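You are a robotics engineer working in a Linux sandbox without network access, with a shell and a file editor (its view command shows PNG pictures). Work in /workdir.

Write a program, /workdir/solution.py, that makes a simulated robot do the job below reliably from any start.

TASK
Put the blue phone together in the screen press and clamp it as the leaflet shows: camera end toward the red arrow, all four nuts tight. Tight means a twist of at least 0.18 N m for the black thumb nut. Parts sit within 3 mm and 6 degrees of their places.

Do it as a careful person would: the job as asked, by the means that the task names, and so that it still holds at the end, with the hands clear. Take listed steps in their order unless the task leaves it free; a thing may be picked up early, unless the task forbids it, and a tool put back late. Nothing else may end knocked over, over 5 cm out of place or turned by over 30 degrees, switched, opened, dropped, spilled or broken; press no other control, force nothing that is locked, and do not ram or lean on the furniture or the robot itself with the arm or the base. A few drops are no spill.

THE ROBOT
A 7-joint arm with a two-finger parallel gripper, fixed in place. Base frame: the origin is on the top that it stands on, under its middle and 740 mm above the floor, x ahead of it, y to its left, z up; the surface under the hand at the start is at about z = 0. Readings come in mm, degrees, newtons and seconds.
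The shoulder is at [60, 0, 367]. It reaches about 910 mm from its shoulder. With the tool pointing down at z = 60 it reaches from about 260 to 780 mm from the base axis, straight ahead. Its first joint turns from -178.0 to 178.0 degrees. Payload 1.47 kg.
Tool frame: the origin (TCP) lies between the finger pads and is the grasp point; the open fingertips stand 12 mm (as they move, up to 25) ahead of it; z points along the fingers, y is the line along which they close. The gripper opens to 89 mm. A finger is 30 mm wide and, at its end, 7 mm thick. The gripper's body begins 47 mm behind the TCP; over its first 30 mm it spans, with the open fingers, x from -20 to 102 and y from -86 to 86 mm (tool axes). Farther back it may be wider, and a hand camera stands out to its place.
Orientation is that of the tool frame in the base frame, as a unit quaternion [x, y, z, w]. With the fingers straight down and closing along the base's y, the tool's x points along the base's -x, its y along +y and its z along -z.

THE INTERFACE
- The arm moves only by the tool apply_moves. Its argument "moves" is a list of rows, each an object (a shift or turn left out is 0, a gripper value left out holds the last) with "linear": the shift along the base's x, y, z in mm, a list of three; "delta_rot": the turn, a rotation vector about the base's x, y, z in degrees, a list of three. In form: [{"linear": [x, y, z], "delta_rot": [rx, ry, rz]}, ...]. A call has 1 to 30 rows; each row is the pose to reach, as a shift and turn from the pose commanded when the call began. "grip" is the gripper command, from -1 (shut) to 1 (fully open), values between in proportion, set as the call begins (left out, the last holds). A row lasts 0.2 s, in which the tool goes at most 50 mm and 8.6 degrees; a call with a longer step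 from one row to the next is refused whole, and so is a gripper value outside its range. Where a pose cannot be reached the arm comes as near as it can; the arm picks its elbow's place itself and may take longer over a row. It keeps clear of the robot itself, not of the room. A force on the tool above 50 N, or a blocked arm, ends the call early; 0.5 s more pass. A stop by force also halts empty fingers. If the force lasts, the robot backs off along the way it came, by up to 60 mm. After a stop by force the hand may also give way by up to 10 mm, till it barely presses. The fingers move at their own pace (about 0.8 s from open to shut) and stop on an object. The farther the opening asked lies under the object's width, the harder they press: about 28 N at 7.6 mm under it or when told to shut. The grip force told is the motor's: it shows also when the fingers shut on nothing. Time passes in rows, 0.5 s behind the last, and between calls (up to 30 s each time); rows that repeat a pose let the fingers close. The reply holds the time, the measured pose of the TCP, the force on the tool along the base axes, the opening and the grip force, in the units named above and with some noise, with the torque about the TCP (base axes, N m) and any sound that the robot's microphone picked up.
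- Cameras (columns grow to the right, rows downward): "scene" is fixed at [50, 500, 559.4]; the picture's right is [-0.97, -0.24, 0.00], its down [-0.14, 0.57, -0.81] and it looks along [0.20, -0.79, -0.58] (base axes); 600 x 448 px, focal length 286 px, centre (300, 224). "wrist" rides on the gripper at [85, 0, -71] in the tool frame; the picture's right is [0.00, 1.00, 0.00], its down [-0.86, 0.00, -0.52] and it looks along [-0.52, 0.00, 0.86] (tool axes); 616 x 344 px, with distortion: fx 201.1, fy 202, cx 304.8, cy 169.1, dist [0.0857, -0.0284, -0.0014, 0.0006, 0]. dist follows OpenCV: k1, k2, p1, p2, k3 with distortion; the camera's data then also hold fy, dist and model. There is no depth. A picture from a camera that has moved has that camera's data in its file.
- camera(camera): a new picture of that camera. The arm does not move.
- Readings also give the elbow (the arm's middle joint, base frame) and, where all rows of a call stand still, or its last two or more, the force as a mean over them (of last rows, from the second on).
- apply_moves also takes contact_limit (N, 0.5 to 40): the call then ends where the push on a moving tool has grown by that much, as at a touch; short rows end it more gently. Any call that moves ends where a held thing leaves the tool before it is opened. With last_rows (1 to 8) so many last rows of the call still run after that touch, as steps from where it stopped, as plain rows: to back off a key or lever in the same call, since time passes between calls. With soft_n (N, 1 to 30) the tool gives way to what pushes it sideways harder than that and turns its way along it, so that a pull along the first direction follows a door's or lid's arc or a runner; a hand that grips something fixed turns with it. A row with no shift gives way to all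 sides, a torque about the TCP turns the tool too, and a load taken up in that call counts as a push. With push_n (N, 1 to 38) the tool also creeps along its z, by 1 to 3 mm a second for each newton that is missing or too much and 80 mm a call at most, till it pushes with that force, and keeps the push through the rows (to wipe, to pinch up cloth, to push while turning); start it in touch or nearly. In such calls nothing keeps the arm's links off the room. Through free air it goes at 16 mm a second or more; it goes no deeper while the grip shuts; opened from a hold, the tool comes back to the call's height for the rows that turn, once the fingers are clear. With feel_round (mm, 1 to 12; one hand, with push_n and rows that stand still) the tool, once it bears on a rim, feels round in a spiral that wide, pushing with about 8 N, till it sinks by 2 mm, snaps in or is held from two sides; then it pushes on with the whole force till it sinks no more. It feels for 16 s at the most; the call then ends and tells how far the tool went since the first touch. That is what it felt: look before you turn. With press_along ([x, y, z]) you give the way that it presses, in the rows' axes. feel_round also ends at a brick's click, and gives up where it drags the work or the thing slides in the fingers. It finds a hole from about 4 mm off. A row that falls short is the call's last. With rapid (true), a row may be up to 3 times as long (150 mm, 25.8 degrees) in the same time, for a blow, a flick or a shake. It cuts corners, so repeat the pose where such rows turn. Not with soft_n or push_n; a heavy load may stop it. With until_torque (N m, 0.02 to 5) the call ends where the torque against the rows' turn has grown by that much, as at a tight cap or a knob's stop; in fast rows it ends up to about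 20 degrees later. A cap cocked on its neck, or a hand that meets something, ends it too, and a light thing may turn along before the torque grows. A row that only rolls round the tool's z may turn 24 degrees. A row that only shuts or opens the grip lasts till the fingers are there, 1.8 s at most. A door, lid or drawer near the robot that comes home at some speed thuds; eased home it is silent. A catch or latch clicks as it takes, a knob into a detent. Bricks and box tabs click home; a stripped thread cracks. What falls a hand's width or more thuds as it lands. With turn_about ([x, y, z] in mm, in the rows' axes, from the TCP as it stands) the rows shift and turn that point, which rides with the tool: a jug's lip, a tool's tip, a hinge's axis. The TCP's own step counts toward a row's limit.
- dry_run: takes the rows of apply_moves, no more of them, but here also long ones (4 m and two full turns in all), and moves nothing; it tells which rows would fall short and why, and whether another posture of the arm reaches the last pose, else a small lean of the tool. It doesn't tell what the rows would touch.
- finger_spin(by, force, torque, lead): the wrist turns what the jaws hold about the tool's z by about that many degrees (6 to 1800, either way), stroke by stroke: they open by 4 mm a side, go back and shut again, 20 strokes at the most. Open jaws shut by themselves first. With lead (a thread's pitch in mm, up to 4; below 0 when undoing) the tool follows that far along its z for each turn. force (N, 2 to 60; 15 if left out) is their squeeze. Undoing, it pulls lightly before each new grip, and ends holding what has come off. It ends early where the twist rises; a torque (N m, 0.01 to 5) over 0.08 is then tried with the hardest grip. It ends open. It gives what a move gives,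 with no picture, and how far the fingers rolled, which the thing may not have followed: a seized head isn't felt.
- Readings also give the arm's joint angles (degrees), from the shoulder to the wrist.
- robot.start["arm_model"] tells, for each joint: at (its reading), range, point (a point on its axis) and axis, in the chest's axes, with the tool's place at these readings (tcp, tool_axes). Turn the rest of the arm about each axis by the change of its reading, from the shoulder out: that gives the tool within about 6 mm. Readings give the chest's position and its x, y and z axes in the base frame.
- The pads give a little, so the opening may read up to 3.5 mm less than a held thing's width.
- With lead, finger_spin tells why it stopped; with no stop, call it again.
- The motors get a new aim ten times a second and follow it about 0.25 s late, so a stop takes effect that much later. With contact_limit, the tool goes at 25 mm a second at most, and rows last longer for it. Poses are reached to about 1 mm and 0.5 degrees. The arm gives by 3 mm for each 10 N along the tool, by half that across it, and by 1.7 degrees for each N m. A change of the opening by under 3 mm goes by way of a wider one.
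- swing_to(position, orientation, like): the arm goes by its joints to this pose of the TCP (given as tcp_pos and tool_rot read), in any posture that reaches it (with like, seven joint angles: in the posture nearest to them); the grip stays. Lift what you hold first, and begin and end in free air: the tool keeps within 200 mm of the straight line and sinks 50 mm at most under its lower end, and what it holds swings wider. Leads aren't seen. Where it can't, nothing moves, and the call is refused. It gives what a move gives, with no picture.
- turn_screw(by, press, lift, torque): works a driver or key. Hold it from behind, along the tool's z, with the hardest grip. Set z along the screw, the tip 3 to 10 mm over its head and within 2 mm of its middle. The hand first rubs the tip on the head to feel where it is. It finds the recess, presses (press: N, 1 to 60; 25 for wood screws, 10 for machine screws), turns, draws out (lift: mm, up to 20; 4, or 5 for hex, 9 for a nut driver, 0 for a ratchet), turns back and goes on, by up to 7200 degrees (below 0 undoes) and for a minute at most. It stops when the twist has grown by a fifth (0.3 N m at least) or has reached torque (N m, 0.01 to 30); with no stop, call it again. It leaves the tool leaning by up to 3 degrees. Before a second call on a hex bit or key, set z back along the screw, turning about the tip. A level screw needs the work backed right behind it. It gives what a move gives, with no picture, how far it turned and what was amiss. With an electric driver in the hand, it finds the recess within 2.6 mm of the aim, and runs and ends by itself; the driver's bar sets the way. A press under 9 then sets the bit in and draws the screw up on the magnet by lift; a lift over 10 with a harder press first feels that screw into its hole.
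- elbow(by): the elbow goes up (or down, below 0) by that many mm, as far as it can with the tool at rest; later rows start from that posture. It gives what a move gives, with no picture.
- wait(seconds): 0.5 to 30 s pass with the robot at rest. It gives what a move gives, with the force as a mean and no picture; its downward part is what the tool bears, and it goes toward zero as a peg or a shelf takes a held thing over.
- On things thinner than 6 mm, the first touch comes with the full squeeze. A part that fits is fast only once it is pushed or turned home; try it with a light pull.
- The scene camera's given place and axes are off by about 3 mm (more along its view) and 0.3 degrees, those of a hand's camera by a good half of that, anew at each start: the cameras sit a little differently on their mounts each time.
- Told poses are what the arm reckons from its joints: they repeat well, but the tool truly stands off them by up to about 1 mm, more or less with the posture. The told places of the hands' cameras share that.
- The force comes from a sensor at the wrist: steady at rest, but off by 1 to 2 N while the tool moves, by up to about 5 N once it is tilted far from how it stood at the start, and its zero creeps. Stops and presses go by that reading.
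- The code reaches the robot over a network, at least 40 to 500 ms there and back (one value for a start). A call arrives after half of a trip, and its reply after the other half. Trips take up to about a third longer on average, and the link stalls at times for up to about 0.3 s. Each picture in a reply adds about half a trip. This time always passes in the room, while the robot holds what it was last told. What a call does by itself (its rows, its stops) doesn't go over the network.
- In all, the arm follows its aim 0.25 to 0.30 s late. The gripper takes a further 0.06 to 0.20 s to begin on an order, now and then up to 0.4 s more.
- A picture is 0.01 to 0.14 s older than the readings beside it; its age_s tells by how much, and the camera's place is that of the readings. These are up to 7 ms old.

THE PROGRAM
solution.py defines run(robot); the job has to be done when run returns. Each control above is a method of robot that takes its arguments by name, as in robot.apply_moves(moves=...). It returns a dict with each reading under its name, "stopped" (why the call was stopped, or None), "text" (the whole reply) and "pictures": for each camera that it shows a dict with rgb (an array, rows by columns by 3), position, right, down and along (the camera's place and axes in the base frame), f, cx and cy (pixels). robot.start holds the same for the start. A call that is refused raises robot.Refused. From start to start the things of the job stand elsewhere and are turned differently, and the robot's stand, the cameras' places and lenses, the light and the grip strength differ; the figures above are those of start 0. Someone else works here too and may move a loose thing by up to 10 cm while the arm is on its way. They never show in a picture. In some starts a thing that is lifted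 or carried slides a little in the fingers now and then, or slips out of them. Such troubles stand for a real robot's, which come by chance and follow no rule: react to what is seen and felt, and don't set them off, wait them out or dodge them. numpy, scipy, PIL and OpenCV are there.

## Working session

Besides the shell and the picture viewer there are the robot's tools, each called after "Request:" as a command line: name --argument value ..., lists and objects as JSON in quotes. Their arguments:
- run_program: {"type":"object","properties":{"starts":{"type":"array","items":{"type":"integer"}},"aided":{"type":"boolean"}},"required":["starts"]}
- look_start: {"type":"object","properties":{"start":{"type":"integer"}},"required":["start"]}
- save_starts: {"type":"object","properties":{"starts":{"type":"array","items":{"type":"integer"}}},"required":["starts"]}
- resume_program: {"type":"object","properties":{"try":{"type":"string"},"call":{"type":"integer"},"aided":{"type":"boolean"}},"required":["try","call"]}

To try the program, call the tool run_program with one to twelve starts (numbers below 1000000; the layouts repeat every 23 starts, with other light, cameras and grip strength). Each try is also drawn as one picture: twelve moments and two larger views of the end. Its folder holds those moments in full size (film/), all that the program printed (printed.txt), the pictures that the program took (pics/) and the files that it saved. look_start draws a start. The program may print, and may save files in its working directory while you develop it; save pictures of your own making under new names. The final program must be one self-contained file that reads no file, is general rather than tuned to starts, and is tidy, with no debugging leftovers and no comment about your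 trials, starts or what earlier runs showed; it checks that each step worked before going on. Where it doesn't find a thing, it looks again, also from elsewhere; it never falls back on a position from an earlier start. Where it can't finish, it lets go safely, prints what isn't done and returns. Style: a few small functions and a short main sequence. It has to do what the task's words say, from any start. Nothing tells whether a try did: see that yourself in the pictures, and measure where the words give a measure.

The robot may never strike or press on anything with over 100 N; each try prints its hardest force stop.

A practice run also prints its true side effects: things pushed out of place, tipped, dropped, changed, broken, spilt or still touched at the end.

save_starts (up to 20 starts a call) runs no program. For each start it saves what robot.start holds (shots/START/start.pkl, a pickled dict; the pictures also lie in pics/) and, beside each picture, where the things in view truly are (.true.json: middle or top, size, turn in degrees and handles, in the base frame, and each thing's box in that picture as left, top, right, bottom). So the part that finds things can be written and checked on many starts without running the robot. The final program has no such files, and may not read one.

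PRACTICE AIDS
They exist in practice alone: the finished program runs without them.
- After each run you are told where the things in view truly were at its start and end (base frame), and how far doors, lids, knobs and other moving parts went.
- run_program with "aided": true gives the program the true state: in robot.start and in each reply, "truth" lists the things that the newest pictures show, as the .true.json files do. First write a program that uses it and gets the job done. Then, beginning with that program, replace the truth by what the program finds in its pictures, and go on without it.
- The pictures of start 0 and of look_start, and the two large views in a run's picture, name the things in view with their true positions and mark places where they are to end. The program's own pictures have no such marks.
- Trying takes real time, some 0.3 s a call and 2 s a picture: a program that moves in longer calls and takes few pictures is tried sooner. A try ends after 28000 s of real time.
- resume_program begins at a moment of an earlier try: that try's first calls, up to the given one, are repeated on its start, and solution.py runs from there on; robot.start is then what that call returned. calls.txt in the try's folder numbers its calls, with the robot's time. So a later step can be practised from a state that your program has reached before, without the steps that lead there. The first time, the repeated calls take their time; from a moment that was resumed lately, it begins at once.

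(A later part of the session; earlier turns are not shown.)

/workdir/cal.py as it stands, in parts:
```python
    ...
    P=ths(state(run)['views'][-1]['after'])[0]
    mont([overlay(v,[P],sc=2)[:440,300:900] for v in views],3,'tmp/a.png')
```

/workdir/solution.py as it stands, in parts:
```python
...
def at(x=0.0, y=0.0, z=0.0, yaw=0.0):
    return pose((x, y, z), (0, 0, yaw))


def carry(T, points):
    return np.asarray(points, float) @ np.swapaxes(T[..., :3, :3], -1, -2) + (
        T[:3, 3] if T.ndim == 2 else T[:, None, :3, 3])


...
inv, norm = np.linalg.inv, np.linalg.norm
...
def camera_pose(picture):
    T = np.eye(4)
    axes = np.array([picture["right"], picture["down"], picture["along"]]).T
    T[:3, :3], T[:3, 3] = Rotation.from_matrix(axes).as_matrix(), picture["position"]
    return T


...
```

```bash
cd /workdir && cmp solution.py final_v57.py && cmp solution.py runs/057_start371/solution.py && head -20 off.py | cut -c1-200 && cat > vf2.py <<'E'
import json,glob,os,sys,cv2,numpy as np
from final_v57 import at,carry,sample,View
P={357:(456,-117,-45),358:(421,-152,-45),359:(421,-81,-45),360:(455,240,0),361:(491.5,-152,-45),362:(190,-405,-90),363:(456,-117,-45),364:(385.5,-117,-45),365:(190,-355,-90),366:(456,-117,-45),367:(491.5,-152,-45),371:(240,145,-90)}
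def proj(j,pts):
    R=np.array([j['right'],j['down'],j['along']]);c=(pts.reshape(-1,3)-j['position'])@R.T
    K=np.array([[j['f'],0,j['cx']],[0,j.get('fy',j['f']),j['cy']],[0,0,1]])
    uv=cv2.projectPoints(c,np.zeros(3),np.zeros(3),K,np.array(j['dist'],float))[0][:,0]
    uv[(c[:,2]<20)|(np.hypot(c[:,0],c[:,1])>1.7*c[:,2])]=-99
    return uv.reshape(pts.shape[:-1]+(2,)).astype('f4')
def rect(im,j,T,z,w=260,h=150):
    g=np.stack([*np.meshgrid(np.linspace(-104,104,w),np.linspace(60,-60,h)),np.full((h,w),float(z))],-1)
    uv=proj(j,carry(T,g));return cv2.remap(im,uv[...,0],uv[...,1],cv2.INTER_LINEAR)
rows=[]
for s,p in P.items():
    T=at(p[0],p[1],0,p[2]);best={}
    for f in sorted(glob.glob(f'runs/057_start{s}/pics/*_wrist.png'),key=lambda f:int(os.path.basename(f).split('_')[0])):
        j=json.load(open(f[:-4]+'.json'));im=cv2.imread(f)
        if np.linalg.norm(np.array(j['position'])-T[:3,3])>330: continue
        r=rect(im,j,T,27,52,30).astype(float)+3;b,g,rr=r[...,0],r[...,1],r[...,2]
        green=((g>1.25*rr)&(g>1.02*b))[9:14,32:38].mean()
        if green>.25: best[0]=(im,j,27)
        red=(rr>1.8*g)
        if red[14:16,38:40].mean()>.7 and red[10:20,14:34].mean()<.02 and 0 in best and r[12:18,12:14].mean()>120 and 2 not in best: best[1]=(im,j,30)
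        r=rect(im,j,T,55.4,104,60).astype(float)+3;y=(r[...,2]>1.6*r[...,0])&(r[...,1]>1.4*r[...,0])
        for k,(cx,cy) in enumerate([(9,10),(95,10),(9,50),(95,50)]):
            if y[cy-3:cy+3,cx-3:cx+3].mean()>.5 and 1 in best: best[10+k]=(im,j,55.4);best[2]=1
    t=[rect(*best[k][:2],T,best[k][2]) if k in best else np.zeros((150,260,3),'u1') for k in (0,1)]
    q=[(rect(*best[10+k][:2],T,55.4,520,300)[cy-37:cy+38,cx-37:cx+38] if 10+k in best else np.zeros((75,75,3),'u1')) for k,(cx,cy) in enumerate([(45,50),(475,50),(45,250),(475,250)])]
    row=np.hstack(t+[np.vstack([np.hstack(q[:2]),np.hstack(q[2:])])]);cv2.putText(row,str(s),(3,14),0,.5,(255,0,255),1);rows.append(row)
cv2.imwrite('tmp/a.png',np.hstack([np.vstack(rows[:6]),np.vstack(rows[6:])]))
E
python3 vf2.py
```

```text
from dev import *
import time
for f in sorted(glob.glob('src/[a-y]_*.py')): exec(compile(open(f).read(),f,'exec'))
def twist(T): return between(np.eye(4),T)
_d=pickle.load(open('shots/0/start.pkl','rb'))
M0=np.eye(4);M0[:3,:3]=np.array([[0,1,0],[-.8558,0,-.5173],[-.5173,0,.8558]]).T;M0[:3,3]=[85.2,0,-70.8]
def mkview(f,op=89,corr=np.zeros(6)):
    p=loadpic(f);return View(p,camera_pose(p)@inv(M0),nudge(M0,corr),op)
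def overlay(view,ths,sc=3,crop=None,text='',others=()):
    im=view.rgb[:,:,::-1].copy();im[view.clear==0]=im[view.clear==0]*.8+[50,0,50]
    im=cv2.resize(im.clip(0,255).astype('u1'),None,fx=sc,fy=sc,interpolation=cv2.INTER_CUBIC)
    for t in ths:
        for u in view.project(carry(t.pose,seen_edges(t,view,others)[0])): cv2.circle(im,tuple(int(round(x)) for x in (u+.5)*sc-.5),1 if sc>2 else 0,(0,255,0),-1)
    if crop:
        c=(view.project(carry(ths[0].pose,[0,0,5]))*sc).astype(int)
        im=cv2.getRectSubPix(im,(crop,crop),(float(c[0]),float(c[1])))
    cv2.putText(im,text,(3,14),0,.5,(0,255,255),1)
    return im
KINDS=dict(block=BLOCK,pad=PAD,body=BODY,battery=BATTERY,board=BOARD,screen=SCREEN,plate=PLATE,buffer=BUFFER,nut=NUT)
def wrap(a): return (a+180)%360-180
```

View /workdir/tmp/a.png

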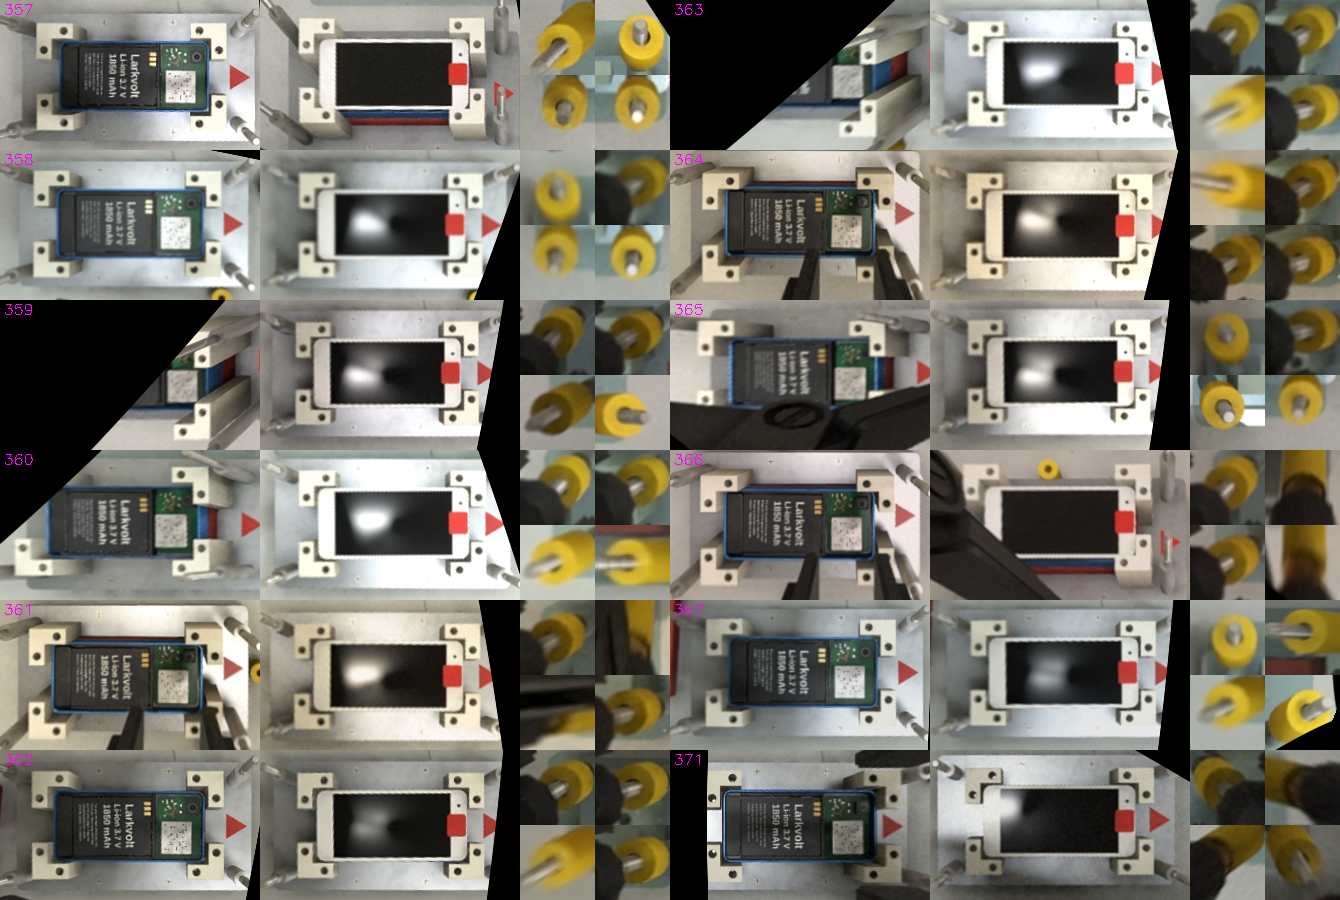

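View /workdir/runs/057_start365/film.png

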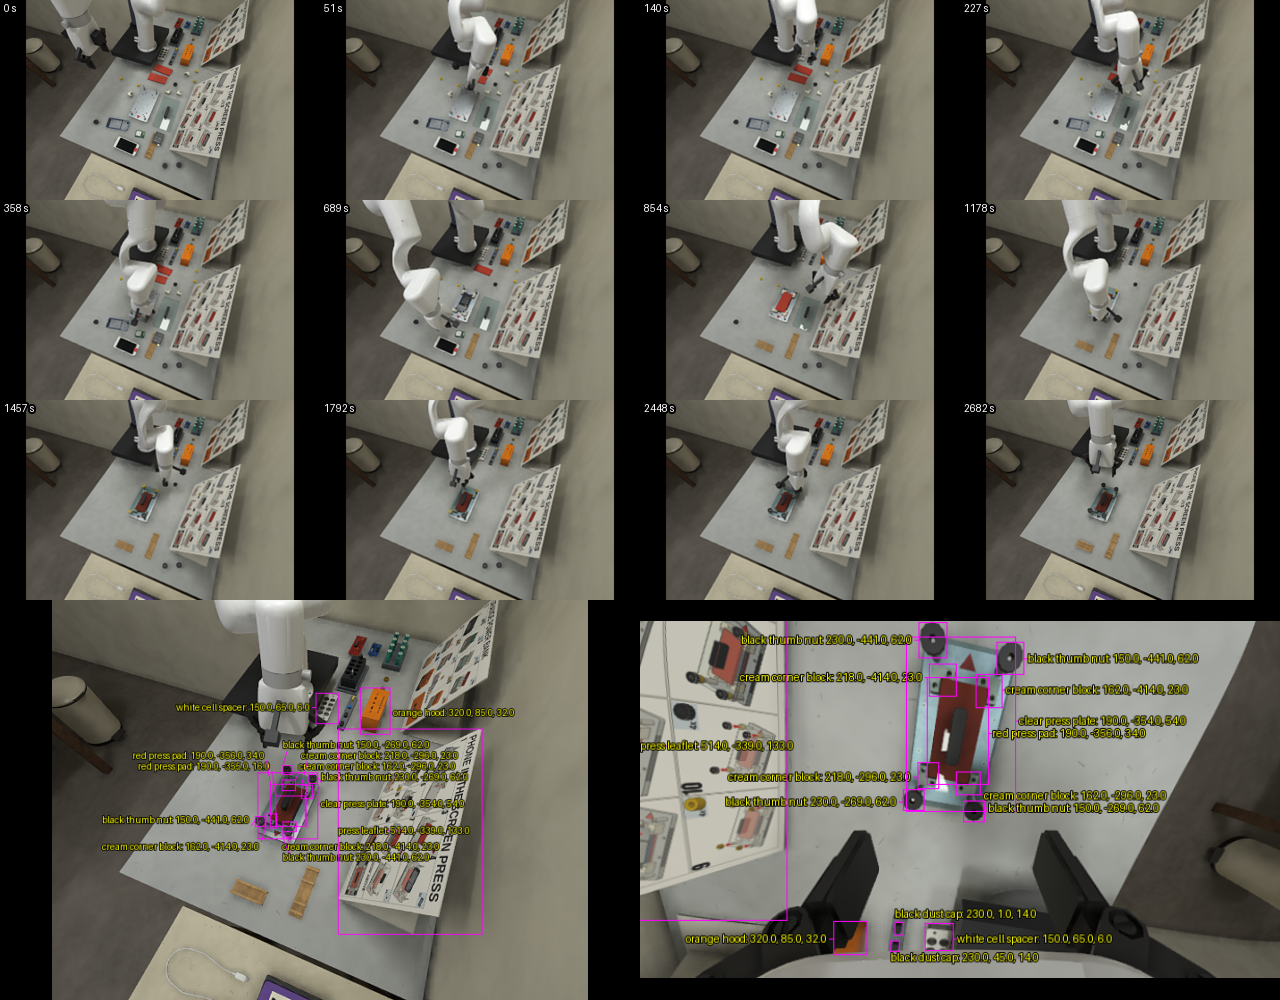

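```bash
cd /workdir && sed -e 's/if green>.25:/if green>.25 and r[4:26,6:46].min()>3.5:/' -e 's/^rows=\[\]/rows=[];P={k:P[k] for k in (359,363)}/' -e 's/rows\[:6\]/rows[:1]/; s/rows\[6:\]/rows[1:]/' vf2.py > vf3.py && python3 vf3.py; cat > sl.py <<'E'
import glob,re
for d in sorted(glob.glob('runs/049_*')+glob.glob('runs/057_*')):
    C=[l.split() for l in open(d+'/calls.txt') if re.match(r'\d+ [\d.]+ s',l)]
    s=''.join(c[3][0] for c in C);t=[float(c[1]) for c in C]
    out=[]
    for m in re.finditer(r'(?<=c)(a{3,}d+)(a{2,3})e?(?=d)',s):
        e=m.end(2);out.append((e,len(m[2]),round(t[e-1]-t[e-2],1)))
    print(d[5:],out)
E
python3 sl.py; cmp solution.py final_v57.py && echo same
```

```text
049_start315 [(306, 2, 1.3)]
049_start338 [(290, 2, 1.2), (484, 2, 1.2)]
049_start341 [(332, 2, 1.5)]
049_start342 []
049_start343 []
049_start344 []
057_start357 [(265, 2, 1.3)]
057_start358 [(205, 2, 1.3)]
057_start359 []
057_start360 []
057_start361 [(398, 2, 1.4), (533, 2, 1.4), (677, 2, 1.4)]
057_start362 []
057_start363 [(271, 2, 1.3), (644, 2, 1.2)]
057_start364 []
057_start365 []
057_start366 [(217, 2, 1.2)]
057_start367 []
057_start371 [(385, 3, 1.2), (421, 3, 1.2)]
same
```

View /workdir/tmp/a.png

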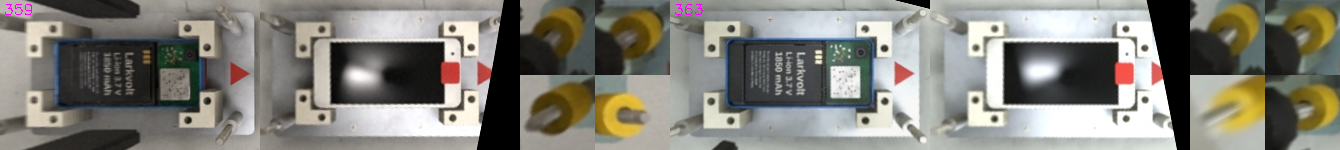

